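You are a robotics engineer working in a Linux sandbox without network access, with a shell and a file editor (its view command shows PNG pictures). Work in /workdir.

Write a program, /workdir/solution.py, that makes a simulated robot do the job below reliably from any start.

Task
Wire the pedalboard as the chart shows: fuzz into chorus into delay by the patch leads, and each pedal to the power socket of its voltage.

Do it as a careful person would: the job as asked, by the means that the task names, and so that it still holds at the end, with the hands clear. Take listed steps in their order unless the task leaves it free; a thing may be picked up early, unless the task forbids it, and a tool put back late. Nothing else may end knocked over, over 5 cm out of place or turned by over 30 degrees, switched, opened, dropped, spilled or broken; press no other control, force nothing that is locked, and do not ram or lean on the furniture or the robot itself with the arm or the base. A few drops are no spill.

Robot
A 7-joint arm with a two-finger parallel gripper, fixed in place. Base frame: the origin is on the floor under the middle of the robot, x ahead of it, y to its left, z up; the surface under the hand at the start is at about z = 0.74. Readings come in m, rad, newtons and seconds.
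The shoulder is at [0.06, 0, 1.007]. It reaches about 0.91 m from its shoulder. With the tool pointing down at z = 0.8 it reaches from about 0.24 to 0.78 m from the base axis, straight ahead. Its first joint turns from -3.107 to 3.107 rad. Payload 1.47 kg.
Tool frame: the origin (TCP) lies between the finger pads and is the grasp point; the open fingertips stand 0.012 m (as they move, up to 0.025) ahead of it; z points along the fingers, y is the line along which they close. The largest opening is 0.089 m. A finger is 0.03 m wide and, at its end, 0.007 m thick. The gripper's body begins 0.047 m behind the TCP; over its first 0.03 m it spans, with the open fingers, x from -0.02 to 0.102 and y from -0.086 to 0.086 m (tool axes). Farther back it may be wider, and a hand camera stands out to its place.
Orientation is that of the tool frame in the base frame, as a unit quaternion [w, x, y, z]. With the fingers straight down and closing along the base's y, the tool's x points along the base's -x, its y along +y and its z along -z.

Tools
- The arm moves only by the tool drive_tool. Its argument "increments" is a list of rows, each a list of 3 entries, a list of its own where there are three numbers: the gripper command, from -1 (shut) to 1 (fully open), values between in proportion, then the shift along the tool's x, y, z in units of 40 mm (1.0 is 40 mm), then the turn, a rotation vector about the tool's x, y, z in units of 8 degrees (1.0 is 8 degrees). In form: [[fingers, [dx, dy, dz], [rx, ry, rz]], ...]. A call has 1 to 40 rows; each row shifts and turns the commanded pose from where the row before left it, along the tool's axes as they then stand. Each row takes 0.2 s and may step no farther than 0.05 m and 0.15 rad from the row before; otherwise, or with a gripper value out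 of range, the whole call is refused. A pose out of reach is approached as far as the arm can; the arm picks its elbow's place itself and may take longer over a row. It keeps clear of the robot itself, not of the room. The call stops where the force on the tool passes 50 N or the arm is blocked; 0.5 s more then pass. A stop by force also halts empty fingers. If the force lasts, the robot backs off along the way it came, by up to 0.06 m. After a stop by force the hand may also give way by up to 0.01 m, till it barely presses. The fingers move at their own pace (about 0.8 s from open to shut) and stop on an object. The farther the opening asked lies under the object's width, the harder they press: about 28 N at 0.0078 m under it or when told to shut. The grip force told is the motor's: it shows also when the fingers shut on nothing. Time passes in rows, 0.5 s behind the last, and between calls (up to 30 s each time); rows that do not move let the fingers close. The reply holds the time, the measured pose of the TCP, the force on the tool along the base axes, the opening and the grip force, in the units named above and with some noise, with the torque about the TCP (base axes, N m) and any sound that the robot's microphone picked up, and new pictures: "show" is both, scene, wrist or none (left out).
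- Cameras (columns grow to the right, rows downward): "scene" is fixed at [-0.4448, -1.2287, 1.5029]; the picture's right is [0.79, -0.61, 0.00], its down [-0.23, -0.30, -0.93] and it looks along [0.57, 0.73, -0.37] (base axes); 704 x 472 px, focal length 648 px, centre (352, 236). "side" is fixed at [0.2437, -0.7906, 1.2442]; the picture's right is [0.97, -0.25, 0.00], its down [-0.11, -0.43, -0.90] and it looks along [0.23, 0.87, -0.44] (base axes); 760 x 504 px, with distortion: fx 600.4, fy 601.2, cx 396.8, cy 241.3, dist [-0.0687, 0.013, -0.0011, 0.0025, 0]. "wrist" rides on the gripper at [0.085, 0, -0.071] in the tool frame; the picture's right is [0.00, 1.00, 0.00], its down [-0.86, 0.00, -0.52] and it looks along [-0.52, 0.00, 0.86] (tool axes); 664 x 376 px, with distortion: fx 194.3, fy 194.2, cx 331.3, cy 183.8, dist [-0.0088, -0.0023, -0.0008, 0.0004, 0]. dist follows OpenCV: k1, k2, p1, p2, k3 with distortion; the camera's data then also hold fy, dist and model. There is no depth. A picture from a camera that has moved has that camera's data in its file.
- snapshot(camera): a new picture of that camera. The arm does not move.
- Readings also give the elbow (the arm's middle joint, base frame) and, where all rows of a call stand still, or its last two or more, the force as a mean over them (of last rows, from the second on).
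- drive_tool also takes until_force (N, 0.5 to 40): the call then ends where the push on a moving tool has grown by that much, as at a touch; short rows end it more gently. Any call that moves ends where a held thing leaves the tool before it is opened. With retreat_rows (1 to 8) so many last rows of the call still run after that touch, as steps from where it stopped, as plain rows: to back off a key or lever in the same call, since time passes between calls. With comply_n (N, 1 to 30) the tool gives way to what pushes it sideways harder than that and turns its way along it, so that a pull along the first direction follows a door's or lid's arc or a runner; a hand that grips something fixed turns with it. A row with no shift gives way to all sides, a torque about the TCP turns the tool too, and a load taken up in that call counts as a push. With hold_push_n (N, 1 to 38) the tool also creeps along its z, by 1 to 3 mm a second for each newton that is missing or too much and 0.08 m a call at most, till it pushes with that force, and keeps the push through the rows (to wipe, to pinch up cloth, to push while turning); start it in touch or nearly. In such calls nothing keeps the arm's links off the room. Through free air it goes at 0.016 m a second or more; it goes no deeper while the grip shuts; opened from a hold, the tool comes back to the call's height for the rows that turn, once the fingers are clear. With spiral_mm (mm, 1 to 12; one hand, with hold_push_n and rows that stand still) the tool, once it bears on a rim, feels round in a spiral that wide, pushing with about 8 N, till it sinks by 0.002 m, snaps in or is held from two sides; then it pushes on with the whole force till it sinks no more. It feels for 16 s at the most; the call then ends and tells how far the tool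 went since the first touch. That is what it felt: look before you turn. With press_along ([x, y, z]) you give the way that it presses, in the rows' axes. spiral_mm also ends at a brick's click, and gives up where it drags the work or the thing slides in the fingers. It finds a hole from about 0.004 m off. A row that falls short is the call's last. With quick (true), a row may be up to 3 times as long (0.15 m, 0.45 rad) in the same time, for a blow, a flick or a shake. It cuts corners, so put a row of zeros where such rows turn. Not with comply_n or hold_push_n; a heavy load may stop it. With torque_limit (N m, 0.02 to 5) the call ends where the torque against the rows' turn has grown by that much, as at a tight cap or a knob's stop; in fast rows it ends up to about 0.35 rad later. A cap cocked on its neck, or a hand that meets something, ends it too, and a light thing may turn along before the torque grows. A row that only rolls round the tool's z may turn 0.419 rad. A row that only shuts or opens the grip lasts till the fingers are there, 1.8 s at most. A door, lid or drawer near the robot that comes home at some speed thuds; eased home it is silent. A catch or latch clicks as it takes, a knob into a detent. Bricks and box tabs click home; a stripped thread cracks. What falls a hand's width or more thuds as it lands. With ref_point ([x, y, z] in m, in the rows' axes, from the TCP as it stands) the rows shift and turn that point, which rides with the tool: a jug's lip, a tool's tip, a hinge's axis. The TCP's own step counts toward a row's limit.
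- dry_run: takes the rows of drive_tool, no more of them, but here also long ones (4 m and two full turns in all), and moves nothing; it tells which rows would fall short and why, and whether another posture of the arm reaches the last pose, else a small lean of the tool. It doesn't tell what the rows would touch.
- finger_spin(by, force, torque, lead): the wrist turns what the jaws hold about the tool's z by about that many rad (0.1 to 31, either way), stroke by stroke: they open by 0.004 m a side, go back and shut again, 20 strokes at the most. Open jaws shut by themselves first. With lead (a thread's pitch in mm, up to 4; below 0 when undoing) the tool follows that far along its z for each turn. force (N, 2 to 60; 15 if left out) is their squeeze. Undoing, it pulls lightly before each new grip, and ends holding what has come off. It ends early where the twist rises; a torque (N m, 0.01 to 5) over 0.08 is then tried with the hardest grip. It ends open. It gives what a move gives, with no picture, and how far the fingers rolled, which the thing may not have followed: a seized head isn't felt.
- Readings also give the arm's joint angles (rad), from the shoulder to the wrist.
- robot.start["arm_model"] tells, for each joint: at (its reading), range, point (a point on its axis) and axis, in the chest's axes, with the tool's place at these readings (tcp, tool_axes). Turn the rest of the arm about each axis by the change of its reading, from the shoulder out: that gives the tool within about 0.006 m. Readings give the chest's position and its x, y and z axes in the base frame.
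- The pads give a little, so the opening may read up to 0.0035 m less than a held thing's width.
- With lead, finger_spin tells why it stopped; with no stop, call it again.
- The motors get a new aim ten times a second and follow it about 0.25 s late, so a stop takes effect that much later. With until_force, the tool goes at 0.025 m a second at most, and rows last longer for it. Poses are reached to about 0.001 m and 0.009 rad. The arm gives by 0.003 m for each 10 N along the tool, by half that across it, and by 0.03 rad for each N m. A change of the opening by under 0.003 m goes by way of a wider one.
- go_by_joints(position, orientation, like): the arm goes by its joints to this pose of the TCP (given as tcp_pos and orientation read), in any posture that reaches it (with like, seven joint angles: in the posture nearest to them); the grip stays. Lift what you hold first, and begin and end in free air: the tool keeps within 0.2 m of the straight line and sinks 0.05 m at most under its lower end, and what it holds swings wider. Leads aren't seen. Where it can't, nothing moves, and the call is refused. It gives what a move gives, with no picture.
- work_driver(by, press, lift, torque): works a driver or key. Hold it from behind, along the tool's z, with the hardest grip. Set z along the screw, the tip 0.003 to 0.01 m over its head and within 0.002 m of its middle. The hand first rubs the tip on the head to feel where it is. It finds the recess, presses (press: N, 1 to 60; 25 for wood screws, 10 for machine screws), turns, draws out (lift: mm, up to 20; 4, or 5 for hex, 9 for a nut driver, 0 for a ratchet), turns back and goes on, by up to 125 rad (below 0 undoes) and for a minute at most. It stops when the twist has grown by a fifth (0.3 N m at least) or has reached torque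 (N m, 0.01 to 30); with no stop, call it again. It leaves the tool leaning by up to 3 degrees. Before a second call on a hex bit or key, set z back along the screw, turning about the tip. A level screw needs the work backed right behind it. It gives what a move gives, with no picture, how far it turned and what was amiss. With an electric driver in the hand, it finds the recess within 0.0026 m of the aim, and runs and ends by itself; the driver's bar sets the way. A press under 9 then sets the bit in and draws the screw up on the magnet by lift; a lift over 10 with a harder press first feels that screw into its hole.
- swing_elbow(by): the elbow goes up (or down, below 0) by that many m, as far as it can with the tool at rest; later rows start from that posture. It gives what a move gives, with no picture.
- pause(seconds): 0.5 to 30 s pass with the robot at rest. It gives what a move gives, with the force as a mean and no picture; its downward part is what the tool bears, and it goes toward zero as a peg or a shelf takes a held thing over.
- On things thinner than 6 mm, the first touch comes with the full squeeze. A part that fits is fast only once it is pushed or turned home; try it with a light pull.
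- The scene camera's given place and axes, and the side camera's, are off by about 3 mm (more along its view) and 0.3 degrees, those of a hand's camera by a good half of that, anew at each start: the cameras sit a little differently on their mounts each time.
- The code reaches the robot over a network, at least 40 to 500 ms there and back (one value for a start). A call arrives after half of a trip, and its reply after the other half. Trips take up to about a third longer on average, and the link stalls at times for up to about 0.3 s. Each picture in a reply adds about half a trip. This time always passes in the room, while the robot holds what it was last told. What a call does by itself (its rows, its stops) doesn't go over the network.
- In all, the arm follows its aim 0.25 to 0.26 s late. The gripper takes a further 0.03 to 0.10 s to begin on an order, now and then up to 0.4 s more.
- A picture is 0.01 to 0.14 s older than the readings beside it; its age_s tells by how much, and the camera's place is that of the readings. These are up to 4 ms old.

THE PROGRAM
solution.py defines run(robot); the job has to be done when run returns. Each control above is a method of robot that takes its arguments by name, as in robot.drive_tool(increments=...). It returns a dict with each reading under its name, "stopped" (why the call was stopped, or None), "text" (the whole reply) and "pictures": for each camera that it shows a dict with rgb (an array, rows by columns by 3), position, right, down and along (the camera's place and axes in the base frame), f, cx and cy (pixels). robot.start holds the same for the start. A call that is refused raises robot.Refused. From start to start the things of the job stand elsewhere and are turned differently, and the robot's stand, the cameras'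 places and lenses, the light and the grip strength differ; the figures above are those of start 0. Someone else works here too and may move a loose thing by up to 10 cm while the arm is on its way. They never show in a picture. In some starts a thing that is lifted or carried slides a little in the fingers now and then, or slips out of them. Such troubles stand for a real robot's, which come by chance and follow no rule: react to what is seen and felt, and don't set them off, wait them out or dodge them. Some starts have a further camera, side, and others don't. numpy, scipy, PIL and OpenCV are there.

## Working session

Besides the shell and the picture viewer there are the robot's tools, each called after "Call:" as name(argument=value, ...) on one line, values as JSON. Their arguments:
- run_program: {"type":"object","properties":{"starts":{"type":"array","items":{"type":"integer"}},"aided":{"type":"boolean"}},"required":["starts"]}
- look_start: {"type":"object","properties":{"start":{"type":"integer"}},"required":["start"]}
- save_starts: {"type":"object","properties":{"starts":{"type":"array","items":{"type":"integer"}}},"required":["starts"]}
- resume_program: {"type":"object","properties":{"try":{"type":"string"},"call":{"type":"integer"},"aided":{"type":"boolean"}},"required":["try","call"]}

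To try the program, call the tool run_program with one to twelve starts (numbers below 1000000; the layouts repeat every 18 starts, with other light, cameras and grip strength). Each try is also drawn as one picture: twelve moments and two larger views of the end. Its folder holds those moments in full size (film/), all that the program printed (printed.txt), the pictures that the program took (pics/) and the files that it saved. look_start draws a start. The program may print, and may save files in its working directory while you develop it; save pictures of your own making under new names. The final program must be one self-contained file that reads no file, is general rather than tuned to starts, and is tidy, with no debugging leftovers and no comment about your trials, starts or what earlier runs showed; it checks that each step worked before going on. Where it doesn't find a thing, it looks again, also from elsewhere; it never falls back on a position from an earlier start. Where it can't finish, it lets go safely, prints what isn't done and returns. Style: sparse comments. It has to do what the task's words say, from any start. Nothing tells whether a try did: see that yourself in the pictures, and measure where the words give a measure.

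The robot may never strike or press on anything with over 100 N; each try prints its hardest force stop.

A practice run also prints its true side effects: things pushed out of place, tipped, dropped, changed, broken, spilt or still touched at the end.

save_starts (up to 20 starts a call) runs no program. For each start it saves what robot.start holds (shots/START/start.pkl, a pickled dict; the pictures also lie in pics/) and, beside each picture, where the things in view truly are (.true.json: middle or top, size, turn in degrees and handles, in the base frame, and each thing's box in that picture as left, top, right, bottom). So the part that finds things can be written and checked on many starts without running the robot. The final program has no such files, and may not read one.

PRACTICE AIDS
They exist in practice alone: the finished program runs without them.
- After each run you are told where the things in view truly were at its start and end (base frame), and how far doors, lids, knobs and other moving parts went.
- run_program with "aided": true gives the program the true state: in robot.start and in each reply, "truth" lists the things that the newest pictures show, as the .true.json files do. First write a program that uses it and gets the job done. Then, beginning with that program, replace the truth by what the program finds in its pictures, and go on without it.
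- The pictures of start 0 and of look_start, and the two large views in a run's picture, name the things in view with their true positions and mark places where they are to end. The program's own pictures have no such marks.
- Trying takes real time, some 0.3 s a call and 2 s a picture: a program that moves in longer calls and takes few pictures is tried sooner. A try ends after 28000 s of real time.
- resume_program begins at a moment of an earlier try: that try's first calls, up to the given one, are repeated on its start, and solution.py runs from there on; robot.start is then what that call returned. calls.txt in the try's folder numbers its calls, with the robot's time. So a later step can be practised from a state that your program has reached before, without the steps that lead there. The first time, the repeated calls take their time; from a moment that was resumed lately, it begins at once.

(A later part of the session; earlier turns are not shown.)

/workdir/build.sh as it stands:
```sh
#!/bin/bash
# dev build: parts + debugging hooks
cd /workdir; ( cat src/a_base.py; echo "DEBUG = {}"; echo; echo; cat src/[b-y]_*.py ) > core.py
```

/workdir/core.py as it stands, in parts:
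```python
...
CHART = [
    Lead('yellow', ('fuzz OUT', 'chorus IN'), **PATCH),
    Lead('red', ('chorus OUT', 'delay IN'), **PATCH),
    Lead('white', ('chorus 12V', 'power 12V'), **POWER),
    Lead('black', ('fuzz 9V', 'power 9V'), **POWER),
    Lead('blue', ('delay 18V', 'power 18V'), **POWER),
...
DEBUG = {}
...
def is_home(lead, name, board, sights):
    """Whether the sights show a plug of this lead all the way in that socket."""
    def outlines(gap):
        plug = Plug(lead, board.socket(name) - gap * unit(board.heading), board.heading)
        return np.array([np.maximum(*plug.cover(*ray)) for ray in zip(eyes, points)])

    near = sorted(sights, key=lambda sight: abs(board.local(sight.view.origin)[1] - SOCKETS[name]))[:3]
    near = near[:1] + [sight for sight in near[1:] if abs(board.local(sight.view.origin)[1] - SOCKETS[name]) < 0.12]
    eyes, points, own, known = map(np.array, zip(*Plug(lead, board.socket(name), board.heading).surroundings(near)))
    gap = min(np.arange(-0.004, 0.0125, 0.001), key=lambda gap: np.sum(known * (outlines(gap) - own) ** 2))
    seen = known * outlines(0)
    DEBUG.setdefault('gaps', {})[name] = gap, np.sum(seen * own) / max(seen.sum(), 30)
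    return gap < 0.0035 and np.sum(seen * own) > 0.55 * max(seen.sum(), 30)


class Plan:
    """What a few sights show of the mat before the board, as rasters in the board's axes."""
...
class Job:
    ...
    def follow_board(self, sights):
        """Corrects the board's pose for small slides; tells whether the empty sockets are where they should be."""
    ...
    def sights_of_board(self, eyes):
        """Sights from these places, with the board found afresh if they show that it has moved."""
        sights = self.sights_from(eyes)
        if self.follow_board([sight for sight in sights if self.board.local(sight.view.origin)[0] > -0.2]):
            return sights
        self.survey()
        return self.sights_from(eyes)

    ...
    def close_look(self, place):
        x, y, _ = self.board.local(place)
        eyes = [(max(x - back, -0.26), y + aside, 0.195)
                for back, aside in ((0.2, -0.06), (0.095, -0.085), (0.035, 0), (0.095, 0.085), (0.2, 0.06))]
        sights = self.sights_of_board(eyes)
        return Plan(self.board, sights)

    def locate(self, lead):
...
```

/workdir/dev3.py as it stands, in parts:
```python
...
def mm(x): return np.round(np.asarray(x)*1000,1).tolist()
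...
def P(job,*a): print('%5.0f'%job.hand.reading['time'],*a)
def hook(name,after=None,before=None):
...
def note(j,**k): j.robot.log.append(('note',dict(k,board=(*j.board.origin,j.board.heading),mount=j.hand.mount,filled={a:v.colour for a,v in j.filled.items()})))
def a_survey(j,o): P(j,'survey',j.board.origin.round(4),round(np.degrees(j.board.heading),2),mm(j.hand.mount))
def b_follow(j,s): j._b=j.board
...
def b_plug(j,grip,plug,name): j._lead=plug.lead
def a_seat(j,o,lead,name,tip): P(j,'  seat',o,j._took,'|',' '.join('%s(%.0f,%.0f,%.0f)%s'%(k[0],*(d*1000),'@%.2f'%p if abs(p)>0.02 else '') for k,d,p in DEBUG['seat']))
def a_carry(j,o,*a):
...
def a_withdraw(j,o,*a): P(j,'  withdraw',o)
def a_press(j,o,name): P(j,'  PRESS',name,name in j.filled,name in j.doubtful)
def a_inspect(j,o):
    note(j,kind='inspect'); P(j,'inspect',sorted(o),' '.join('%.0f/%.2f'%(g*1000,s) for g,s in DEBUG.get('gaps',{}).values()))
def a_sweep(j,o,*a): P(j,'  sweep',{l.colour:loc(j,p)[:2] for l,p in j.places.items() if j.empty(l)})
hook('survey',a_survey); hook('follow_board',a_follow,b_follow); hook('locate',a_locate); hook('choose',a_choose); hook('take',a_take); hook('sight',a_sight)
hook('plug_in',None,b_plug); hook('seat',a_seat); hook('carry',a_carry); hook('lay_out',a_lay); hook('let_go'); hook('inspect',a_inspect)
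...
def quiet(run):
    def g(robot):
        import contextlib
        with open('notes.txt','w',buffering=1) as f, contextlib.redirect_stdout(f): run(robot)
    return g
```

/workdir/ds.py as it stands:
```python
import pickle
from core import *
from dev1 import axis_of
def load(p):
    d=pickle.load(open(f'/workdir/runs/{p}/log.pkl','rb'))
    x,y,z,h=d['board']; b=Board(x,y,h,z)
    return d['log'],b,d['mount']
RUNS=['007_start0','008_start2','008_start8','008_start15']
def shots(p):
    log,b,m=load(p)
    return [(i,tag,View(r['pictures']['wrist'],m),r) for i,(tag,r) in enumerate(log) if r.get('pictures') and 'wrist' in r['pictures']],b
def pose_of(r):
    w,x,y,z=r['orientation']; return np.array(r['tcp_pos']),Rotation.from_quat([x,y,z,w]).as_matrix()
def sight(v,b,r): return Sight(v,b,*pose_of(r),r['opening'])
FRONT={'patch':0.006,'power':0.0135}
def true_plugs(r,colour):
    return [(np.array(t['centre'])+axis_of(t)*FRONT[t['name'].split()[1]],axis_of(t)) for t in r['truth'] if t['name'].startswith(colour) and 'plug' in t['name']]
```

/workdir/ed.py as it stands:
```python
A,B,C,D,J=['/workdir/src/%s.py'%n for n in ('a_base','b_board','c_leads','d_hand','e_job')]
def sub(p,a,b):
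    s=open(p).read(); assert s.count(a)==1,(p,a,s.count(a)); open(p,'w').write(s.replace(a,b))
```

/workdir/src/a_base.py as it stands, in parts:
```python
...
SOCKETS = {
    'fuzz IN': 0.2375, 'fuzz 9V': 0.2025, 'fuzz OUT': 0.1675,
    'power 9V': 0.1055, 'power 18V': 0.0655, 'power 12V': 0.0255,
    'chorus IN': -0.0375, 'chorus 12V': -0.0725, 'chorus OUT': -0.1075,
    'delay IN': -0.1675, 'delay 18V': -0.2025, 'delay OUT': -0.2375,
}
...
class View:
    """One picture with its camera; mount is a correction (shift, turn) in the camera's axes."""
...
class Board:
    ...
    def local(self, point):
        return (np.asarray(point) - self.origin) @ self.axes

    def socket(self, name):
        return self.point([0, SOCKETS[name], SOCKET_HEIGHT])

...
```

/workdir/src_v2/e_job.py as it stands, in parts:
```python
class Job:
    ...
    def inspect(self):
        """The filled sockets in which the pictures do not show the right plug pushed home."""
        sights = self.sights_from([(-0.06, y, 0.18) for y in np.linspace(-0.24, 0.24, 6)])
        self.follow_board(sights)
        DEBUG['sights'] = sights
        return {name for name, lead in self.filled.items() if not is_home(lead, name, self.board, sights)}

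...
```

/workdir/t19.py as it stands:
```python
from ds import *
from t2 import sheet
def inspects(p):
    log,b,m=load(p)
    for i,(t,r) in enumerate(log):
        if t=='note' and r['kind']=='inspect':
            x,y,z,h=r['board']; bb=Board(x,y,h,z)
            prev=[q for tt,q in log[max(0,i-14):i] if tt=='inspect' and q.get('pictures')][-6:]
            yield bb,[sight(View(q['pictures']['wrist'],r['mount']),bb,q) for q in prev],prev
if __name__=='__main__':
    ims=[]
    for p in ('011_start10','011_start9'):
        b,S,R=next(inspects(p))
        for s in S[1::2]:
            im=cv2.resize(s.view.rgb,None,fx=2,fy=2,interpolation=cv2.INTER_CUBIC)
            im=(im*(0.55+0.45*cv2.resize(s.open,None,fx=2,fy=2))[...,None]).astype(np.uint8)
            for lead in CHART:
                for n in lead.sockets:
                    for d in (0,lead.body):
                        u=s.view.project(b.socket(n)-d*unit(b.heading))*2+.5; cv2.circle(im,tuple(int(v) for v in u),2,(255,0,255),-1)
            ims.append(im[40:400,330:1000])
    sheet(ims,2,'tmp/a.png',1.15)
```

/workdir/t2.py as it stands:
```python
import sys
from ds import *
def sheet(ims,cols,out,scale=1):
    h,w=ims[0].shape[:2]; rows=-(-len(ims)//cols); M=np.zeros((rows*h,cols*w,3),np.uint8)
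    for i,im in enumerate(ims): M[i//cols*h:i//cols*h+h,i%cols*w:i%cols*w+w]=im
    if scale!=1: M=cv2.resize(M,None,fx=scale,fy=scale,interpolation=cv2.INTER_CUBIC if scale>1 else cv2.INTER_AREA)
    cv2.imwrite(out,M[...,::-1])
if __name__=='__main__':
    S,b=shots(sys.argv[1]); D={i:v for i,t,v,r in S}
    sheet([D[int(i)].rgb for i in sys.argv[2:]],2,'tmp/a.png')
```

```bash
cd /workdir; cat > t21.py <<'EOF'
from ds import *
import sys
class FakeHand: pass
for p in ['011_start6','011_start9','011_start10','011_start11']:
    log,b,m=load(p); out=[]
    for i,(t,r) in enumerate(log):
        if t=='note' and r['kind']=='choose':
            x,y,z,h=r['board']; bb=Board(x,y,h,z)
            prev=[q for tt,q in log[max(0,i-14):i] if tt=='locate' and q.get('pictures')][-5:]
            S=[sight(View(q['pictures']['wrist'],r['mount']),bb,q) for q in prev]
            res=[]
            for sub in (S[1:-1],[S[0],S[-1]]):
                j=Job.__new__(Job); j.board=bb; j.filled=r['filled']; j.hand=FakeHand(); j.hand.mount=r['mount']
                ok=j.follow_board(sub); res.append('%d/%d'%DEBUG['follow']+('' if np.linalg.norm(bb.local(j.board.origin))<0.0005 else '!%.1f'%(1000*np.linalg.norm(bb.local(j.board.origin)))))
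            out.append('x%.0f '%(100*bb.local(S[2].view.origin)[0])+'+'.join(res))
    print(p,' | '.join(out))
EOF
python3 t21.py
cat > t22.py <<'EOF'
from t19 import *
from t20x import old
for p in ['011_start6','011_start9','011_start10','011_start11','009_start0','009_start2','009_start15','010_start1','010_start3','010_start4','010_start5']:
    b,S,R=next(inspects(p)) if p[:3]=='011' else old(p)
    out=[]
    for lead in CHART:
        T=[t for r in R for t in true_plugs(r,lead.colour)]
        for n in lead.sockets:
            d=min((b.local(t[0])-b.local(b.socket(n)) for t in T),key=np.linalg.norm)*1000
            ok=is_home(lead,n,b,S); g,pr=DEBUG['gaps'][n]
            out.append('%s%s%2.0f/%.2f'%('' if ok else 'NO','' if np.linalg.norm(d)<2.5 else '[%.0f]'%np.linalg.norm(d),g*1000,pr))
    print(p[2:],' | '.join(out))
EOF
cat > t20x.py <<'EOF'
from ds import *
def old(p):
    log,b,m=load(p); prev=[q for t,q in log if t=='inspect' and q.get('pictures')][-6:]
    return b,[sight(View(q['pictures']['wrist'],m),b,q) for q in prev],prev
EOF
python3 t22.py
```

```text
011_start6 x-17 10/10+4/4 | x-16 9/9+4/4 | x-13 6/6+0/0 | x-14 6/6+1/1 | x-11 6/6+1/1 | x-11 6/6+2/2 | x-10 3/4+1/1 | x-13 3/3+0/0 | x-16 3/3+1/1 | x-18 1/1+1/1 | x-18 1/1+2/2 | x-18 1/1+1/1 | x-19 2/2+2/2 | x-18 1/1+1/1 | x-15 7/7+5/5 | x-14 7/7+2/2 | x-17 6/6+3/3 | x-10 4/4+0/0 | x-10 1/1+0/0 | x-12 2/2+0/0 | x-18 1/1+0/0 | x-17 1/1+1/1
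011_start9 x-19 5/5+2/2 | x-21 9/9+5/5 | x-17 8/8+6/6 | x-23 3/3+2/2 | x-18 3/3+1/1 | x-18 4/4+2/2 | x-19 5/5+3/3 | x-17 4/4+1/1!0.7 | x-9 8/8+0/0 | x-8 7/8+3/3 | x-9 7/7+2/2 | x-12 7/7+4/4 | x-9 3/4+2/2 | x-19 4/4+1/1 | x-19 4/4+2/2 | x-11 3/3+2/2 | x-11 3/3+2/2
011_start10 x-20 3/3+0/1 | x-14 6/6+1/1 | x-17 3/4+1/1 | x-17 4/5+3/3 | x-16 5/5+0/1 | x-21 4/4+0/1 | x-12 7/8+2/2 | x-11 8/8+1/1 | x-12 5/5+1/1 | x-12 8/8+3/3 | x-14 5/5+1/1 | x-11 9/9+2/2 | x-9 8/8+1/1 | x-9 6/8+1/1 | x-9 7/8+2/2 | x-12 5/5+0/0 | x-15 3/3+3/3 | x-15 3/3+2/2 | x-14 4/4+1/1 | x-15 3/3+2/2 | x-16 4/4+2/2 | x-13 2/2+0/0
011_start11 x-15 10/10+4/4 | x-16 8/8+6/6 | x-17 5/5+2/2 | x-18 3/3+2/2 | x-16 4/4+1/1 | x-17 3/3+2/2 | x-12 6/6+1/1 | x-9 5/7+1/1 | x-9 9/9+1/1 | x-7 2/4+1/1!0.7 | x-12 3/3+0/0 | x-15 6/6+5/5 | x-14 4/4+3/3 | x-16 3/5+2/4 | x-16 5/5+4/4 | x-17 3/3+2/2 | x-17 4/4+2/2
1_start6  0/0.84 |  0/0.85 | -1/0.86 | -1/0.85 | -1/0.77 |  0/0.79 | -4/0.68 | -2/0.65 |  2/0.80 |  2/0.79
1_start9 -1/0.73 | -1/0.78 | -1/0.86 | -1/0.86 | -1/0.76 | -1/0.73 | -1/0.73 | -1/0.77 |  2/0.88 |  0/0.77
1_start10 -1/0.81 | -1/0.82 |  0/0.83 |  0/0.83 |  1/0.73 |  1/0.82 | -3/0.63 |  0/0.69 | NO 4/0.86 |  1/0.86
1_start11 -1/0.85 | -1/0.85 | -1/0.87 | -1/0.87 |  0/0.84 | -1/0.83 | -1/0.70 | -1/0.75 |  2/0.89 |  1/0.87
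9_start0  0/0.91 |  0/0.86 | NO[9] 9/0.94 |  0/0.88 | -1/0.83 |  0/0.84 | NO[60]-4/0.00 | NO[98]-4/0.00 |  2/0.86 |  1/0.88
9_start2 -1/0.88 | -1/0.88 | -1/0.86 | -1/0.87 | -1/0.77 | -1/0.83 | -2/0.71 | -1/0.73 |  1/0.85 |  0/0.88
9_start15  0/0.90 |  0/0.89 | -1/0.86 | -1/0.87 | -1/0.82 | -1/0.84 | -2/0.71 | -2/0.70 |  1/0.86 |  0/0.86
0_start1 NO[111]-4/0.00 |  0/0.88 | NO[21]12/0.89 |  0/0.88 | NO[113]-4/0.00 | NO[123]-4/0.00 | [4] 3/0.81 |  0/0.79 |  1/0.80 |  1/0.84
0_start3 NO[167]-4/0.00 |  0/0.87 | NO[24]12/0.72 | NO[22]12/0.98 |  1/0.87 | NO[8] 5/0.37 | [3] 0/0.58 |  0/0.63 | NO[6] 6/0.48 |  3/0.70
0_start4 NO[144]-4/0.00 |  0/0.87 | NO[61]-4/0.00 |  0/0.86 | [3] 3/0.62 | NO[9] 0/0.47 | -3/0.68 | NO[5] 5/0.77 | NO[5] 6/0.78 |  1/0.82
0_start5 NO[20]12/0.95 | NO[135]-4/0.00 | NO[25]12/0.77 | NO[10]10/0.95 |  0/0.84 | NO[4] 4/0.86 | NO[102]-4/0.00 | NO[33]-4/0.04 | NO[84]-4/0.00 |  3/0.77
```

```bash
cd /workdir; cat > /tmp/e2.py <<'EOF'
import sys; sys.path.insert(0,'/workdir')
from ed import *
sub(J,"self.follow_board([sight for sight in sights if self.board.local(sight.view.origin)[0] > -0.2])","self.follow_board(sights)")
sub(J,'''        sights = self.sights_of_board(eyes)
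        return Plan(self.board, sights)
''','''        sights = self.sights_of_board(eyes)
        return Plan(self.board, sights)
''')
sub(C,"return gap < 0.0035 and","return gap < 0.0045 and")
sub(C,'''    near = sorted(sights, key=lambda sight: abs(board.local(sight.view.origin)[1] - SOCKETS[name]))[:3]
    near = near[:1] + [sight for sight in near[1:] if abs(board.local(sight.view.origin)[1] - SOCKETS[name]) < 0.12]
''','''    apart = [abs(board.local(sight.view.origin)[1] - SOCKETS[name]) for sight in sights]
    near = [sight for sight, distance in zip(sights, apart) if distance <= max(0.12, min(apart))]
''')
p='/workdir/dev3.py'
sub(p,"round(np.degrees(j.board.heading),2),mm(j.hand.mount))","round(np.degrees(j.board.heading),2),mm(j.hand.mount),DEBUG.get('measure'))")
sub(p,"P(j,'  seat',o,j._took","P(j,'  seat',j.hand.snapped,j._took")
sub(p,"P(j,'inspect',sorted(o),","P(j,'inspect',sorted(j.doubtful),")
sub(p,"P(j,'  PRESS',name,name in j.filled,name in j.doubtful)","P(j,'  PRESS',name,'filled',name in j.filled,'snap',j.hand.snapped)")
sub(p,"hook('survey',a_survey);","hook('survey',a_survey); hook('measure_board',lambda j,o,m: o or P(j,'  measure failed',DEBUG.get('measure')));")
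EOF
python3 /tmp/e2.py; ./build.sh; cat > solution.py <<'EOF'
import sys; sys.path.insert(0,'/workdir')
import dev3
run=dev3.quiet(dev3.run)
EOF
python3 -c "import solution"; cat dev1.py | head -40; nproc; free -g
```

```text
import pickle, time
from core import *
KINDS={'patch':dict(r=0.007,front=0.006,pin=0.030),'power':dict(r=0.006,front=0.0135,pin=0.0095)}
LINKS=[('yellow','patch','fuzz OUT','chorus IN'),('red','patch','chorus OUT','delay IN'),('black','power','fuzz 9V','power 9V'),
       ('white','power','power 12V','chorus 12V'),('blue','power','power 18V','delay 18V')]
class Rec:
    def __init__(s,robot): s.r=robot; s.start=robot.start; s.Refused=robot.Refused; s.log=[('start',robot.start)]; s.tag=''
    def __getattr__(s,n):
        def f(**k):
            out=getattr(s.r,n)(**k)
            if n!='dry_run': s.log.append((s.tag,out))
            return out
        return f
def axis_of(t):
    y=np.radians(t['yaw']+90); ti=np.radians(t['tilt'])
    return np.array([np.cos(y)*np.sin(ti),np.sin(y)*np.sin(ti),-np.cos(ti)])
class Job:
    def __init__(s,robot):
        s.robot=robot; s.hand=Hand(robot)
    def pose(s,x,y,z,turn=0,pitch=0): return s.board.point([x,y,z]),attitude(s.board.heading+turn,pitch)
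    def safe(s,side): return s.pose(-0.16,0,0.24,side*0.3)
    def survey(s):
        h=s.hand; s.robot.tag='survey'
        s.board=spot_board([View(p) for p in s.robot.start['pictures'].values()])
        stations=[s.pose(-0.09,0.15,0.11,0,0.3),s.pose(-0.09,-0.1,0.11,-0.1,0.3),s.pose(-0.05,-0.17,0.07,-0.1),s.pose(-0.06,-0.05,0.07,-0.7),s.pose(-0.08,0.05,0.1,-0.6,0.4),s.pose(-0.06,0.05,0.07,0.25),s.pose(-0.05,0.2,0.07,0)]
        print('prepare',h.prepare(stations,s.safe))
        h.travel(s.pose(-0.13,0,0.18,-0.1)); v=h.look(); b=spot_board([v]); print('rough',s.board.origin,s.board.heading,b.origin,b.heading); s.board=b
        views=[]
        for x,y,z,t,p in [(-0.11,0.15,0.11,0,0.3),(-0.11,-0.1,0.11,-0.1,0.3)]:
            h.travel(s.pose(x,y,z,t,p)); views.append(h.look())
        s.board=match_sockets(views,s.board); print('match',s.board.origin,s.board.heading)
        for x,y,z,t,p in [(-0.05,-0.17,0.07,-0.1,0),(-0.06,-0.05,0.07,-0.7,0),(-0.08,0.05,0.1,-0.6,0.4),(-0.06,0.05,0.07,0.25,0),(-0.05,0.2,0.07,0,0)]:
            h.travel(s.pose(x,y,z,t,p)); views.append(h.look()); print('   J',h.reading['joint angles'])
        for reach in (0.005,0.002):
            seen=[sight_sockets(View(v.picture,h.mount),s.board,reach) for v in views]
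            s.board,h.mount,miss=fit_board(views,seen,s.board)
            print('fit',s.board.origin.round(4),round(np.degrees(s.board.heading),2),(h.mount*1000).round(2),[len(x) for x in seen],np.percentile(miss,[50,90]).round(2))
    def plugs(s,colour):
        return [t for t in s.hand.reading.get('truth',[]) if t['name'].startswith(colour) and 'plug' in t['name']]
    def overview(s):
2
               total        used        free      shared  buff/cache   available
Mem:               3           0           2           0           1           3
Swap:              0           0           0
```

Call:
run_program(starts=[25,32,34,35,19,21,22,23], aided=true)

```text
start 25: the program ran to its end; ended at 756 s after 290 calls; force stops 0; side effects: none; picture: runs/012_start25/film.png
truly, at the start (base frame, m): yellow patch lead middle [0.215, 0.448, 0.743]; yellow patch plug middle [0.294, 0.55, 0.747], turned -50.0 degrees; yellow patch plug middle [0.328, 0.51, 0.747], turned -50.0 degrees; red patch lead middle [0.372, 0.317, 0.743]; red patch plug middle [0.454, 0.416, 0.747], turned -51.0 degrees; red patch plug middle [0.486, 0.375, 0.747], turned -51.0 degrees; black power lead middle [0.089, 0.464, 0.742]; black power plug middle [0.158, 0.557, 0.746], turned -49.0 degrees; black power plug middle [0.192, 0.517, 0.746], turned -49.0 degrees; white power lead middle [0.314, 0.39, 0.742]; white power plug middle [0.368, 0.492, 0.746], turned -41.0 degrees; white power plug middle [0.407, 0.458, 0.746], turned -41.0 degrees; blue power lead middle [0.484, 0.24, 0.742]; blue power plug middle [0.565, 0.322, 0.746], turned -57.0 degrees; blue power plug middle [0.593, 0.279, 0.746], turned -57.0 degrees
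truly, at the end (base frame, m): yellow patch lead middle [0.307, 0.489, 0.76]; yellow patch plug middle [0.315, 0.642, 0.778], turned -45.0 degrees; yellow patch plug middle [0.459, 0.497, 0.778], turned -46.0 degrees; red patch lead middle [0.441, 0.339, 0.759]; red patch plug middle [0.509, 0.447, 0.778], turned -45.0 degrees; red patch plug middle [0.551, 0.404, 0.778], turned -45.0 degrees; black power lead middle [0.243, 0.549, 0.76]; black power plug middle [0.285, 0.662, 0.778], turned -46.0 degrees; black power plug middle [0.354, 0.593, 0.778], turned -45.0 degrees; white power lead middle [0.364, 0.427, 0.758]; white power plug middle [0.41, 0.536, 0.778], turned -45.0 degrees; white power plug middle [0.478, 0.466, 0.778], turned -45.0 degrees; blue power lead middle [0.414, 0.409, 0.768]; blue power plug middle [0.382, 0.565, 0.778], turned -45.0 degrees; blue power plug middle [0.57, 0.374, 0.779], turned -46.0 degrees; tall valve middle [0.725, 0.204, 0.791], turned -20.0 degrees

start 32: the program ran to its end; ended at 1002 s after 359 calls; force stops 0; side effects: none; picture: runs/012_start32/film.png
truly, at the start (base frame, m): yellow patch lead middle [0.168, 0.422, 0.743]; yellow patch plug middle [0.258, 0.513, 0.747], turned -57.0 degrees; yellow patch plug middle [0.287, 0.47, 0.747], turned -57.0 degrees; red patch lead middle [0.402, 0.293, 0.743]; red patch plug middle [0.454, 0.41, 0.747], turned -36.0 degrees; red patch plug middle [0.496, 0.38, 0.747], turned -36.0 degrees; black power lead middle [0.154, 0.548, 0.742]; black power plug middle [0.238, 0.628, 0.746], turned -59.0 degrees; black power plug middle [0.264, 0.584, 0.746], turned -59.0 degrees; white power lead middle [0.333, 0.366, 0.742]; white power plug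 middle [0.371, 0.476, 0.746], turned -32.0 degrees; white power plug middle [0.415, 0.448, 0.746], turned -32.0 degrees; blue power lead middle [0.508, 0.218, 0.742]; blue power plug middle [0.575, 0.312, 0.746], turned -48.0 degrees; blue power plug middle [0.609, 0.274, 0.746], turned -48.0 degrees; pedalboard middle [0.504, 0.549, 0.781], turned -44.0 degrees
truly, at the end (base frame, m): yellow patch lead middle [0.327, 0.458, 0.759]; yellow patch plug middle [0.33, 0.614, 0.778], turned -44.0 degrees; yellow patch plug middle [0.477, 0.471, 0.778], turned -44.0 degrees; red patch lead middle [0.463, 0.313, 0.76]; red patch plug middle [0.527, 0.422, 0.778], turned -44.0 degrees; red patch plug middle [0.571, 0.381, 0.778], turned -44.0 degrees; black power lead middle [0.26, 0.518, 0.76]; black power plug middle [0.299, 0.632, 0.778], turned -44.0 degrees; black power plug middle [0.369, 0.565, 0.778], turned -44.0 degrees; white power lead middle [0.366, 0.434, 0.758]; white power plug middle [0.426, 0.509, 0.778], turned -45.0 degrees; white power plug middle [0.496, 0.441, 0.778], turned -45.0 degrees; blue power lead middle [0.448, 0.417, 0.775]; blue power plug middle [0.397, 0.536, 0.779], turned -44.0 degrees; blue power plug middle [0.589, 0.351, 0.778], turned -47.0 degrees; tall valve middle [0.725, 0.204, 0.791], turned -20.0 degrees

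start 34: the program ran to its end; ended at 2282 s after 695 calls; force stops 0; side effects: none; picture: runs/012_start34/film.png
truly, at the start (base frame, m): yellow patch lead middle [0.3, 0.46, 0.743]; yellow patch plug middle [0.309, 0.588, 0.747], turned -16.0 degrees; yellow patch plug middle [0.359, 0.574, 0.747], turned -16.0 degrees; red patch lead middle [0.438, 0.297, 0.744]; red patch plug middle [0.476, 0.417, 0.747], turned -29.0 degrees; red patch plug middle [0.523, 0.397, 0.747], turned -31.0 degrees; black power lead middle [0.139, 0.476, 0.742]; black power plug middle [0.196, 0.576, 0.746], turned -42.0 degrees; black power plug middle [0.234, 0.542, 0.746], turned -42.0 degrees; white power lead middle [0.351, 0.382, 0.742]; white power plug middle [0.364, 0.497, 0.746], turned -19.0 degrees; white power plug middle [0.413, 0.479, 0.746], turned -19.0 degrees; blue power lead middle [0.489, 0.282, 0.742]; blue power plug middle [0.595, 0.329, 0.746], turned -79.0 degrees; blue power plug middle [0.604, 0.278, 0.746], turned -78.0 degrees; fuse middle [0.619, 0.098, 0.759], turned 135.0 degrees
truly, at the end (base frame, m): yellow patch lead middle [0.423, 0.348, 0.761]; yellow patch plug middle [0.419, 0.505, 0.778], turned -42.0 degrees; yellow patch plug middle [0.571, 0.367, 0.778], turned -42.0 degrees; red patch lead middle [0.617, 0.188, 0.785]; red patch plug middle [0.624, 0.32, 0.778], turned -42.0 degrees; red patch plug middle [0.667, 0.28, 0.778], turned -42.0 degrees; black power lead middle [0.354, 0.406, 0.76]; black power plug middle [0.388, 0.523, 0.778], turned -42.0 degrees; black power plug middle [0.46, 0.458, 0.778], turned -42.0 degrees; white power lead middle [0.469, 0.311, 0.76]; white power plug middle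 [0.52, 0.404, 0.778], turned -42.0 degrees; white power plug middle [0.592, 0.339, 0.778], turned -44.0 degrees; blue power lead middle [0.528, 0.28, 0.766]; blue power plug middle [0.49, 0.431, 0.778], turned -41.0 degrees; blue power plug middle [0.689, 0.252, 0.778], turned -42.0 degrees; rectifier valve middle [0.735, 0.156, 0.786], turned -39.0 degrees

start 35: the program ran to its end; ended at 810 s after 301 calls; force stops 0; side effects: none; picture: runs/012_start35/film.png
truly, at the start (base frame, m): yellow patch lead middle [0.293, 0.367, 0.743]; yellow patch plug middle [0.363, 0.475, 0.747], turned -45.0 degrees; yellow patch plug middle [0.4, 0.439, 0.747], turned -45.0 degrees; red patch lead middle [0.49, 0.221, 0.743]; red patch plug middle [0.531, 0.343, 0.747], turned -30.0 degrees; red patch plug middle [0.576, 0.317, 0.747], turned -30.0 degrees; black power lead middle [0.208, 0.519, 0.742]; black power plug middle [0.283, 0.607, 0.746], turned -53.0 degrees; black power plug middle [0.314, 0.565, 0.746], turned -53.0 degrees; white power lead middle [0.419, 0.321, 0.742]; white power plug middle [0.47, 0.425, 0.746], turned -39.0 degrees; white power plug middle [0.511, 0.392, 0.746], turned -39.0 degrees; blue power lead middle [0.615, 0.142, 0.742]; blue power plug middle [0.612, 0.257, 0.746], turned -12.0 degrees; blue power plug middle [0.663, 0.247, 0.746], turned -12.0 degrees; fuse middle [0.69, 0.027, 0.759], turned 135.0 degrees
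truly, at the end (base frame, m): yellow patch lead middle [0.393, 0.465, 0.759]; yellow patch plug middle [0.405, 0.617, 0.778], turned -47.0 degrees; yellow patch plug middle [0.546, 0.468, 0.778], turned -47.0 degrees; red patch lead middle [0.522, 0.312, 0.759]; red patch plug middle [0.593, 0.417, 0.778], turned -47.0 degrees; red patch plug middle [0.635, 0.373, 0.778], turned -47.0 degrees; black power lead middle [0.331, 0.525, 0.76]; black power plug middle [0.376, 0.637, 0.778], turned -47.0 degrees; black power plug middle [0.442, 0.567, 0.778], turned -47.0 degrees; white power lead middle [0.45, 0.397, 0.76]; white power plug middle [0.497, 0.509, 0.778], turned -47.0 degrees; white power plug middle [0.563, 0.436, 0.778], turned -47.0 degrees; blue power lead middle [0.497, 0.381, 0.769]; blue power plug middle [0.47, 0.538, 0.778], turned -47.0 degrees; blue power plug middle [0.653, 0.342, 0.779], turned -48.0 degrees; string nut middle [0.228, 0.871, 0.753], turned 45.0 degrees

start 19: the program ran to its end; ended at 693 s after 237 calls; force stops 0; side effects: none; picture: runs/012_start19/film.png
truly, at the start (base frame, m): yellow patch lead middle [0.372, 0.174, 0.743]; yellow patch plug middle [0.5, 0.155, 0.747], turned -109.0 degrees; yellow patch plug middle [0.481, 0.107, 0.747], turned -111.0 degrees; red patch lead middle [0.386, -0.085, 0.743]; red patch plug middle [0.514, -0.099, 0.747], turned -108.0 degrees; red patch plug middle [0.498, -0.149, 0.747], turned -108.0 degrees; black power lead middle [0.322, 0.25, 0.742]; black power plug middle [0.439, 0.257, 0.746], turned -99.0 degrees; black power plug middle [0.427, 0.208, 0.746], turned -103.0 degrees; white power lead middle [0.35, 0.003, 0.742]; white power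 plug middle [0.459, 0.041, 0.746], turned -84.0 degrees; white power plug middle [0.465, -0.01, 0.746], turned -84.0 degrees; blue power lead middle [0.316, -0.215, 0.742]; blue power plug middle [0.418, -0.16, 0.746], turned -75.0 degrees; blue power plug middle [0.432, -0.21, 0.746], turned -75.0 degrees; short valve middle [0.422, -0.419, 0.78], turned -102.0 degrees
truly, at the end (base frame, m): yellow patch lead middle [0.46, 0.093, 0.76]; yellow patch plug middle [0.573, 0.196, 0.778], turned -89.0 degrees; yellow patch plug middle [0.574, -0.009, 0.778], turned -90.0 degrees; red patch lead middle [0.451, -0.112, 0.759]; red patch plug middle [0.575, -0.079, 0.778], turned -90.0 degrees; red patch plug middle [0.575, -0.139, 0.778], turned -90.0 degrees; black power lead middle [0.455, 0.178, 0.76]; black power plug middle [0.565, 0.231, 0.778], turned -89.0 degrees; black power plug middle [0.566, 0.134, 0.778], turned -90.0 degrees; white power lead middle [0.457, 0.001, 0.758]; white power plug middle [0.567, 0.054, 0.778], turned -89.0 degrees; white power plug middle [0.567, -0.044, 0.778], turned -90.0 degrees; blue power lead middle [0.48, -0.043, 0.768]; blue power plug middle [0.565, 0.094, 0.779], turned -89.0 degrees; blue power plug middle [0.568, -0.174, 0.778], turned -90.0 degrees; tall valve middle [0.557, -0.419, 0.791], turned -65.0 degrees

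start 21: the program ran to its end; ended at 713 s after 283 calls; force stops 0; side effects: none; picture: runs/012_start21/film.png
truly, at the start (base frame, m): yellow patch lead middle [0.356, 0.375, 0.743]; yellow patch plug middle [0.397, 0.497, 0.747], turned -30.0 degrees; yellow patch plug middle [0.442, 0.471, 0.747], turned -30.0 degrees; red patch lead middle [0.448, 0.266, 0.743]; red patch plug middle [0.536, 0.36, 0.747], turned -55.0 degrees; red patch plug middle [0.566, 0.318, 0.747], turned -55.0 degrees; black power lead middle [0.236, 0.548, 0.742]; black power plug middle [0.333, 0.61, 0.746], turned -70.0 degrees; black power plug middle [0.351, 0.562, 0.746], turned -70.0 degrees; white power lead middle [0.427, 0.353, 0.742]; white power plug middle [0.494, 0.447, 0.746], turned -48.0 degrees; white power plug middle [0.529, 0.409, 0.746], turned -48.0 degrees; blue power lead middle [0.548, 0.226, 0.742]; blue power plug middle [0.624, 0.313, 0.746], turned -54.0 degrees; blue power plug middle [0.654, 0.271, 0.746], turned -54.0 degrees
truly, at the end (base frame, m): yellow patch lead middle [0.39, 0.459, 0.759]; yellow patch plug middle [0.401, 0.611, 0.778], turned -46.0 degrees; yellow patch plug middle [0.543, 0.463, 0.778], turned -46.0 degrees; red patch lead middle [0.522, 0.306, 0.759]; red patch plug middle [0.591, 0.413, 0.778], turned -46.0 degrees; red patch plug middle [0.633, 0.37, 0.778], turned -46.0 degrees; black power lead middle [0.326, 0.52, 0.76]; black power plug middle [0.371, 0.631, 0.778], turned -46.0 degrees; black power plug middle [0.439, 0.561, 0.778], turned -46.0 degrees; white power lead middle [0.445, 0.397, 0.76]; white power plug middle [0.494, 0.504, 0.778], turned -46.0 degrees; white power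 plug middle [0.562, 0.433, 0.778], turned -46.0 degrees; blue power lead middle [0.496, 0.376, 0.768]; blue power plug middle [0.466, 0.532, 0.778], turned -46.0 degrees; blue power plug middle [0.652, 0.339, 0.778], turned -46.0 degrees; string nut middle [0.228, 0.871, 0.753], turned 45.0 degrees

start 22: the program ran to its end; ended at 1077 s after 400 calls; force stops 0; side effects: none; picture: runs/012_start22/film.png
truly, at the start (base frame, m): yellow patch lead middle [0.205, 0.375, 0.743]; yellow patch plug middle [0.256, 0.493, 0.747], turned -35.0 degrees; yellow patch plug middle [0.298, 0.463, 0.747], turned -35.0 degrees; red patch lead middle [0.247, 0.305, 0.743]; red patch plug middle [0.329, 0.404, 0.747], turned -52.0 degrees; red patch plug middle [0.361, 0.363, 0.747], turned -52.0 degrees; black power lead middle [0.156, 0.503, 0.742]; black power plug middle [0.223, 0.598, 0.746], turned -48.0 degrees; black power plug middle [0.257, 0.559, 0.746], turned -48.0 degrees; white power lead middle [0.314, 0.413, 0.743]; white power plug middle [0.377, 0.512, 0.746], turned -53.0 degrees; white power plug middle [0.408, 0.47, 0.746], turned -53.0 degrees; blue power lead middle [0.393, 0.334, 0.742]; blue power plug middle [0.484, 0.407, 0.746], turned -68.0 degrees; blue power plug middle [0.503, 0.359, 0.746], turned -68.0 degrees; pickup ring middle [-0.046, 0.784, 0.746], turned -42.0 degrees
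truly, at the end (base frame, m): yellow patch lead middle [0.338, 0.443, 0.759]; yellow patch plug middle [0.338, 0.6, 0.778], turned -44.0 degrees; yellow patch plug middle [0.484, 0.457, 0.778], turned -44.0 degrees; red patch lead middle [0.472, 0.297, 0.759]; red patch plug middle [0.534, 0.408, 0.778], turned -45.0 degrees; red patch plug middle [0.577, 0.366, 0.778], turned -44.0 degrees; black power lead middle [0.267, 0.506, 0.76]; black power plug middle [0.308, 0.62, 0.778], turned -44.0 degrees; black power plug middle [0.377, 0.552, 0.778], turned -45.0 degrees; white power lead middle [0.403, 0.406, 0.766]; white power plug middle [0.434, 0.495, 0.778], turned -44.0 degrees; white power plug middle [0.503, 0.426, 0.778], turned -46.0 degrees; blue power lead middle [0.44, 0.368, 0.771]; blue power plug middle [0.406, 0.524, 0.778], turned -44.0 degrees; blue power plug middle [0.597, 0.336, 0.778], turned -44.0 degrees; pedalboard middle [0.512, 0.535, 0.781], turned -45.0 degrees

start 23: the program ran to its end; ended at 747 s after 272 calls; force stops 0; side effects: none; picture: runs/012_start23/film.png
truly, at the start (base frame, m): yellow patch lead middle [0.144, 0.402, 0.744]; yellow patch plug middle [0.261, 0.46, 0.747], turned -76.0 degrees; yellow patch plug middle [0.27, 0.405, 0.747], turned -74.0 degrees; red patch lead middle [0.35, 0.259, 0.743]; red patch plug middle [0.444, 0.346, 0.747], turned -59.0 degrees; red patch plug middle [0.471, 0.301, 0.747], turned -59.0 degrees; black power lead middle [0.085, 0.49, 0.742]; black power plug middle [0.178, 0.559, 0.746], turned -66.0 degrees; black power plug middle [0.198, 0.511, 0.746], turned -66.0 degrees; white power lead middle [0.243, 0.388, 0.742]; white power plug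 middle [0.336, 0.451, 0.746], turned -75.0 degrees; white power plug middle [0.361, 0.403, 0.746], turned -68.0 degrees; blue power lead middle [0.426, 0.144, 0.742]; blue power plug middle [0.495, 0.237, 0.746], turned -50.0 degrees; blue power plug middle [0.529, 0.197, 0.746], turned -50.0 degrees; pedalboard middle [0.491, 0.473, 0.781], turned -45.0 degrees
truly, at the end (base frame, m): yellow patch lead middle [0.316, 0.385, 0.761]; yellow patch plug middle [0.319, 0.542, 0.778], turned -45.0 degrees; yellow patch plug middle [0.463, 0.396, 0.778], turned -46.0 degrees; red patch lead middle [0.446, 0.237, 0.759]; red patch plug middle [0.512, 0.346, 0.778], turned -45.0 degrees; red patch plug middle [0.554, 0.304, 0.778], turned -45.0 degrees; black power lead middle [0.247, 0.448, 0.76]; black power plug middle [0.289, 0.562, 0.778], turned -45.0 degrees; black power plug middle [0.357, 0.493, 0.778], turned -45.0 degrees; white power lead middle [0.357, 0.343, 0.76]; white power plug middle [0.414, 0.436, 0.778], turned -46.0 degrees; white power plug middle [0.481, 0.365, 0.778], turned -46.0 degrees; blue power lead middle [0.416, 0.307, 0.769]; blue power plug middle [0.385, 0.464, 0.778], turned -45.0 degrees; blue power plug middle [0.573, 0.273, 0.778], turned -46.0 degrees; tall valve middle [0.725, 0.133, 0.791], turned -20.0 degrees
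```

```bash
cd /workdir; cat runs/012_start34/notes.txt | cut -c1-190
```

```text
   34 survey [0.504  0.5104 0.74  ] 44.58 [1.4, 1.2, -0.2, 2.7, -0.5, -0.8] (np.int64(56), 56, 12)
   49   sweep {'yellow': [-67, 141], 'red': [-95, -50], 'white': [-86, 42], 'black': [-173, 263], 'blue': [-91, -236]}
   70 yellow [-80, 194, 7] 29 like 0.81 err 0.9; [-54, 149, 7] 29 like 0.81 err 1.1
   70   -> chorus IN [-71, 139] at 20 0.00 0B:0.3 0c:0.5 1B:0.0 1c:0.5
  126   seat True open 14.5 z 0.8 | p(18,1,-0) p(30,1,-0)
  149 yellow [-84, 193, 8] 54 like 0.82 err 1.3
  149   -> SHIFT [-116, 148] at 54 0.50 0B:0.5 0c:0.5
  186   laid open 6.2 z 0.9 [-196, 128] -12
  205 yellow [-171, 174, 8] 76 like 0.82 err 1.3
  205   -> SHIFT [-184, 121] at 54 0.49 0B:0.8 0c:0.5
  240   laid open 3.6 z 0.9 [-154, 81] -19
  259 yellow [-124, 128, 8] 60 like 0.82 err 1.3
  259   -> SHIFT [-182, 30] at 114 0.69 0B:2.8 0c:0.7
  297   laid open 3.6 z 0.5 [-182, 110] 0
  316 yellow [-108, 194, 8] 64 like 0.81 err 1.5
  316   -> SHIFT [-137, 134] at 66 0.61 0B:0.9 0c:0.6
  353   laid open 3.7 z 1.0 [-197, 104] -30
  371 yellow [-160, 156, 8] 70 like 0.81 err 2.0
  371   -> SHIFT [-178, 104] at 54 0.49 0B:0.7 0c:0.5
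  410   laid open 3.7 z 0.4 [-238, 64] 0
  429 yellow [-233, 117, 8] 86 like 0.82 err 1.2
  429   -> SHIFT [-236, -9] at 126 1.45 0B:0.7 0c:0.7
  470   laid open 3.7 z 2.0 [-196, -49] 0
  489 yellow [-215, 76, 8] 102 like 0.81 err 1.4
  489   -> SHIFT [-202, 19] at 58 0.58 0B:1.4 0c:0.6
  520   laid open 3.1 z 0.3 [-162, 79] 0
  531 yellow [-155, 137, 8] 82 like 0.81 err 1.7
  531   -> SHIFT [-159, 106] at 31 0.57 0B:1.0 0c:2.1
  577   laid open 14.4 z 0.5 [-119, 136] -65
  596 yellow [-97, 157, 7] 50 like 0.82 err 0.9
  596   -> SHIFT [-116, 133] at 31 0.27 0B:0.5 0c:1.0
  638   laid open 14.0 z 0.5 [-146, 173] -32
  657 yellow [-140, 201, 7] 71 like 0.81 err 1.1
  657   -> SHIFT [-146, 182] at 20 0.00 0B:0.5 0c:0.5
  702   laid open 14.2 z 1.2 [-116, 162] -48
  721 yellow [-101, 173, 7] 53 like 0.82 err 1.2
  721   -> SHIFT [-161, 91] at 102 0.66 0B:0.5 0c:0.7
  756   laid open 3.7 z 0.6 [-131, 41] 0
  776 yellow [-80, 127, 8] 60 like 0.81 err 0.6
  776   -> SHIFT [-90, 110] at 20 0.00 0B:0.5 0c:1.0
  819   laid open 14.1 z 1.4 [-120, 150] -45
  838 yellow [-95, 158, 8] 55 like 0.82 err 1.1
  838   -> SHIFT [-152, 78] at 98 0.67 0B:0.7 0c:0.7
  874   laid open 4.1 z 1.1 [-162, 68] -28
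  893 yellow [-75, 117, 7] 35 like 0.81 err 0.8
  893   -> fuzz OUT [-91, 106] at 20 0.00 0B:0.0 0c:1.0
  939   seat True open 14.4 z 1.9 | p(18,1,-0) p(29,1,-0)
  953 red [-59, -94, 8] 29 like 0.83 err 0.7; [-79, -46, 8] 16 like 0.83 err 1.2
  953   -> delay IN [-76, -103] at 20 0.03 0B:0.0 0c:0.5 1B:0.6 1c:0.5
 1007   seat True open 14.2 z 1.0 | p(19,1,-0) p(30,1,-0)
 1029 red [-74, -34, 8] 17 like 0.81 err 1.0
 1029   -> SHIFT [-127, -51] at 54 0.49 0B:1.5 0c:0.5
 1066   laid open 6.4 z 1.2 [-157, -101] -17
 1075 red [-95, -53, 8] 43 like 0.83 err 1.2
 1075   -> chorus OUT [-113, -70] at 24 0.18 0B:0.2 0c:0.5
 1124   seat True open 14.4 z 2.0 | p(18,0,-0) p(30,0,-1)
 1147 white [-74, 47, 7] 28 like 0.78 err 1.5; [-84, 74, 7] 18 like 0.77 err 1.4
 1147   -> chorus 12V [-92, 38] at 20 0.00 0B:0.0 0c:0.7 1B:0.3 1c:0.5
 1196   seat True open 12.2 z 2.0 | p(3,-0,-0) s(9,0,-0)@-0.03
 1218 white [-55, 96, 8] 11 like 0.76 err 2.3
 1218   -> power 12V [-75, 92] at 20 0.00 0B:0.0 0c:0.5
 1255   seat True open 11.9 z 1.0 | p(3,1,-0) s(8,1,-0)
 1269 black [-160, 264, 6] 2 like 0.69 err 0.4; [-157, 212, 5] 2 like 0.67 err 1.4
 1269   -> power 9V [-177, 211] at 20 0.00 0B:0.3 0c:0.5 1B:0.0 1c:0.5
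 1309   seat True open 12.3 z 0.5 | p(4,0,-0) p(10,0,0)
 1323 black [-155, 285, 7] 63 like 0.65 err 0.8
black lead: there is nowhere to take hold of it
 1342 black [-155, 285, 7] 63 like 0.62 err 1.1
black lead: there is nowhere to take hold of it
 1362 black [-155, 285, 6] 63 like 0.62 err 0.8
black lead: there is nowhere to take hold of it
 1382 black [-155, 285, 7] 63 like 0.66 err 0.8
black lead: there is nowhere to take hold of it
 1403 black [-155, 285, 6] 63 like 0.62 err 0.8
black lead: there is nowhere to take hold of it
 1423 black [-155, 285, 6] 63 like 0.65 err 0.7
black lead: there is nowhere to take hold of it
 1444 black [-155, 285, 6] 63 like 0.63 err 0.7
black lead: there is nowhere to take hold of it
 1465 black [-155, 285, 7] 63 like 0.63 err 0.9
black lead: there is nowhere to take hold of it
 1486 black [-155, 285, 6] 63 like 0.64 err 0.7
black lead: there is nowhere to take hold of it
 1508 black [-155, 285, 6] 63 like 0.64 err 0.8
black lead: there is nowhere to take hold of it
 1530 black [-155, 285, 6] 63 like 0.63 err 0.8
black lead: there is nowhere to take hold of it
 1551 black [-155, 285, 6] 62 like 0.65 err 0.8
black lead: there is nowhere to take hold of it
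 1571 black [-155, 285, 6] 63 like 0.64 err 0.6
black lead: there is nowhere to take hold of it
 1593 black [-155, 285, 6] 63 like 0.63 err 0.7
black lead: there is nowhere to take hold of it
 1614 black [-155, 286, 7] 62 like 0.64 err 0.9
black lead: there is nowhere to take hold of it
 1636 black [-155, 285, 7] 63 like 0.64 err 0.9
black lead: there is nowhere to take hold of it
 1658 black [-155, 285, 6] 63 like 0.63 err 0.8
black lead: there is nowhere to take hold of it
 1680 black [-155, 285, 6] 63 like 0.64 err 0.9
black lead: there is nowhere to take hold of it
 1701 black [-155, 285, 6] 62 like 0.63 err 1.0
black lead: there is nowhere to take hold of it
 1722 black [-155, 286, 7] 63 like 0.62 err 0.9
black lead: there is nowhere to take hold of it
 1742 black [-155, 286, 7] 63 like 0.64 err 1.1
black lead: there is nowhere to take hold of it
 1764 black [-155, 286, 7] 63 like 0.65 err 0.8
black lead: there is nowhere to take hold of it
 1784 black [-155, 286, 6] 63 like 0.63 err 0.7
black lead: there is nowhere to take hold of it
 1811 blue [-54, -257, 7] -25 like 0.83 err 0.9; [-36, -210, 7] -33 like 0.82 err 1.0
 1811   -> delay 18V [-72, -249] at 20 0.00 0B:0.3 0c:0.5 1B:0.9 1c:0.7
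 1860   seat True open 12.1 z 1.9 | p(4,0,-0) p(10,0,0)
 1874 blue [-33, -210, 7] -42 like 0.70 err 1.5
 1874   -> SHIFT [-125, -140] at 116 0.69 0B:2.9 0c:0.7
 1899   carry stopped row 37: the force on the tool changed b [-172, -218, 33]
 1904   laid open 2.6 z 0.1 [-185, -240] 0
 1929   sweep {'black': [-160, 267], 'blue': [-62, -226]}
 1945   follow False (0, 4) [0.0, 0.0] 0.0
Looking for the board: no posture of the arm serves
 1993 survey [0.5478 0.3964 0.74  ] 47.94 [1.4, 1.2, -0.2, 2.7, -0.5, -0.8] (np.int64(17), 18, 4)
 2010 blue [-9, -109, 7] 13 like 0.75 err 3.2
 2010   -> SHIFT [-119, -127] at 112 0.68 0B:4.3 0c:0.7
 2042   laid open 3.0 z 0.4 [-219, -97] 0
 2052 blue [-113, -82, 7] 36 like 0.83 err 1.9
 2052   -> power 18V [-129, -94] at 20 0.00 0B:0.0 0c:0.5
 2109   seat True open 11.9 z 1.9 | p(2,0,-0) s(9,0,-0)@-0.04
 2126 inspect [] -1/0.87 -1/0.87 0/0.78 -1/0.82 0/0.76 0/0.83 -1/0.72 3/0.86 1/0.86
 2149 black [-86, 398, 8] 73 like 0.68 err 1.9
 2149   -> SHIFT [-145, 255] at 156 0.83 0B:0.2 0c:0.5
 2188   laid open 2.7 z 0.3 [-175, 155] 0
 2203 black [-98, 295, 7] 67 like 0.64 err 1.2
 2203   -> fuzz 9V [-107, 273] at 24 0.19 0B:0.2 0c:0.5
 2263   seat True open 11.7 z 1.0 | p(4,0,-0) p(9,1,-1)
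 2279 inspect [] -1/0.85 -1/0.85 0/0.79 -1/0.83 -1/0.69 0/0.82 -1/0.71 3/0.82 1/0.86 -1/0.72
```

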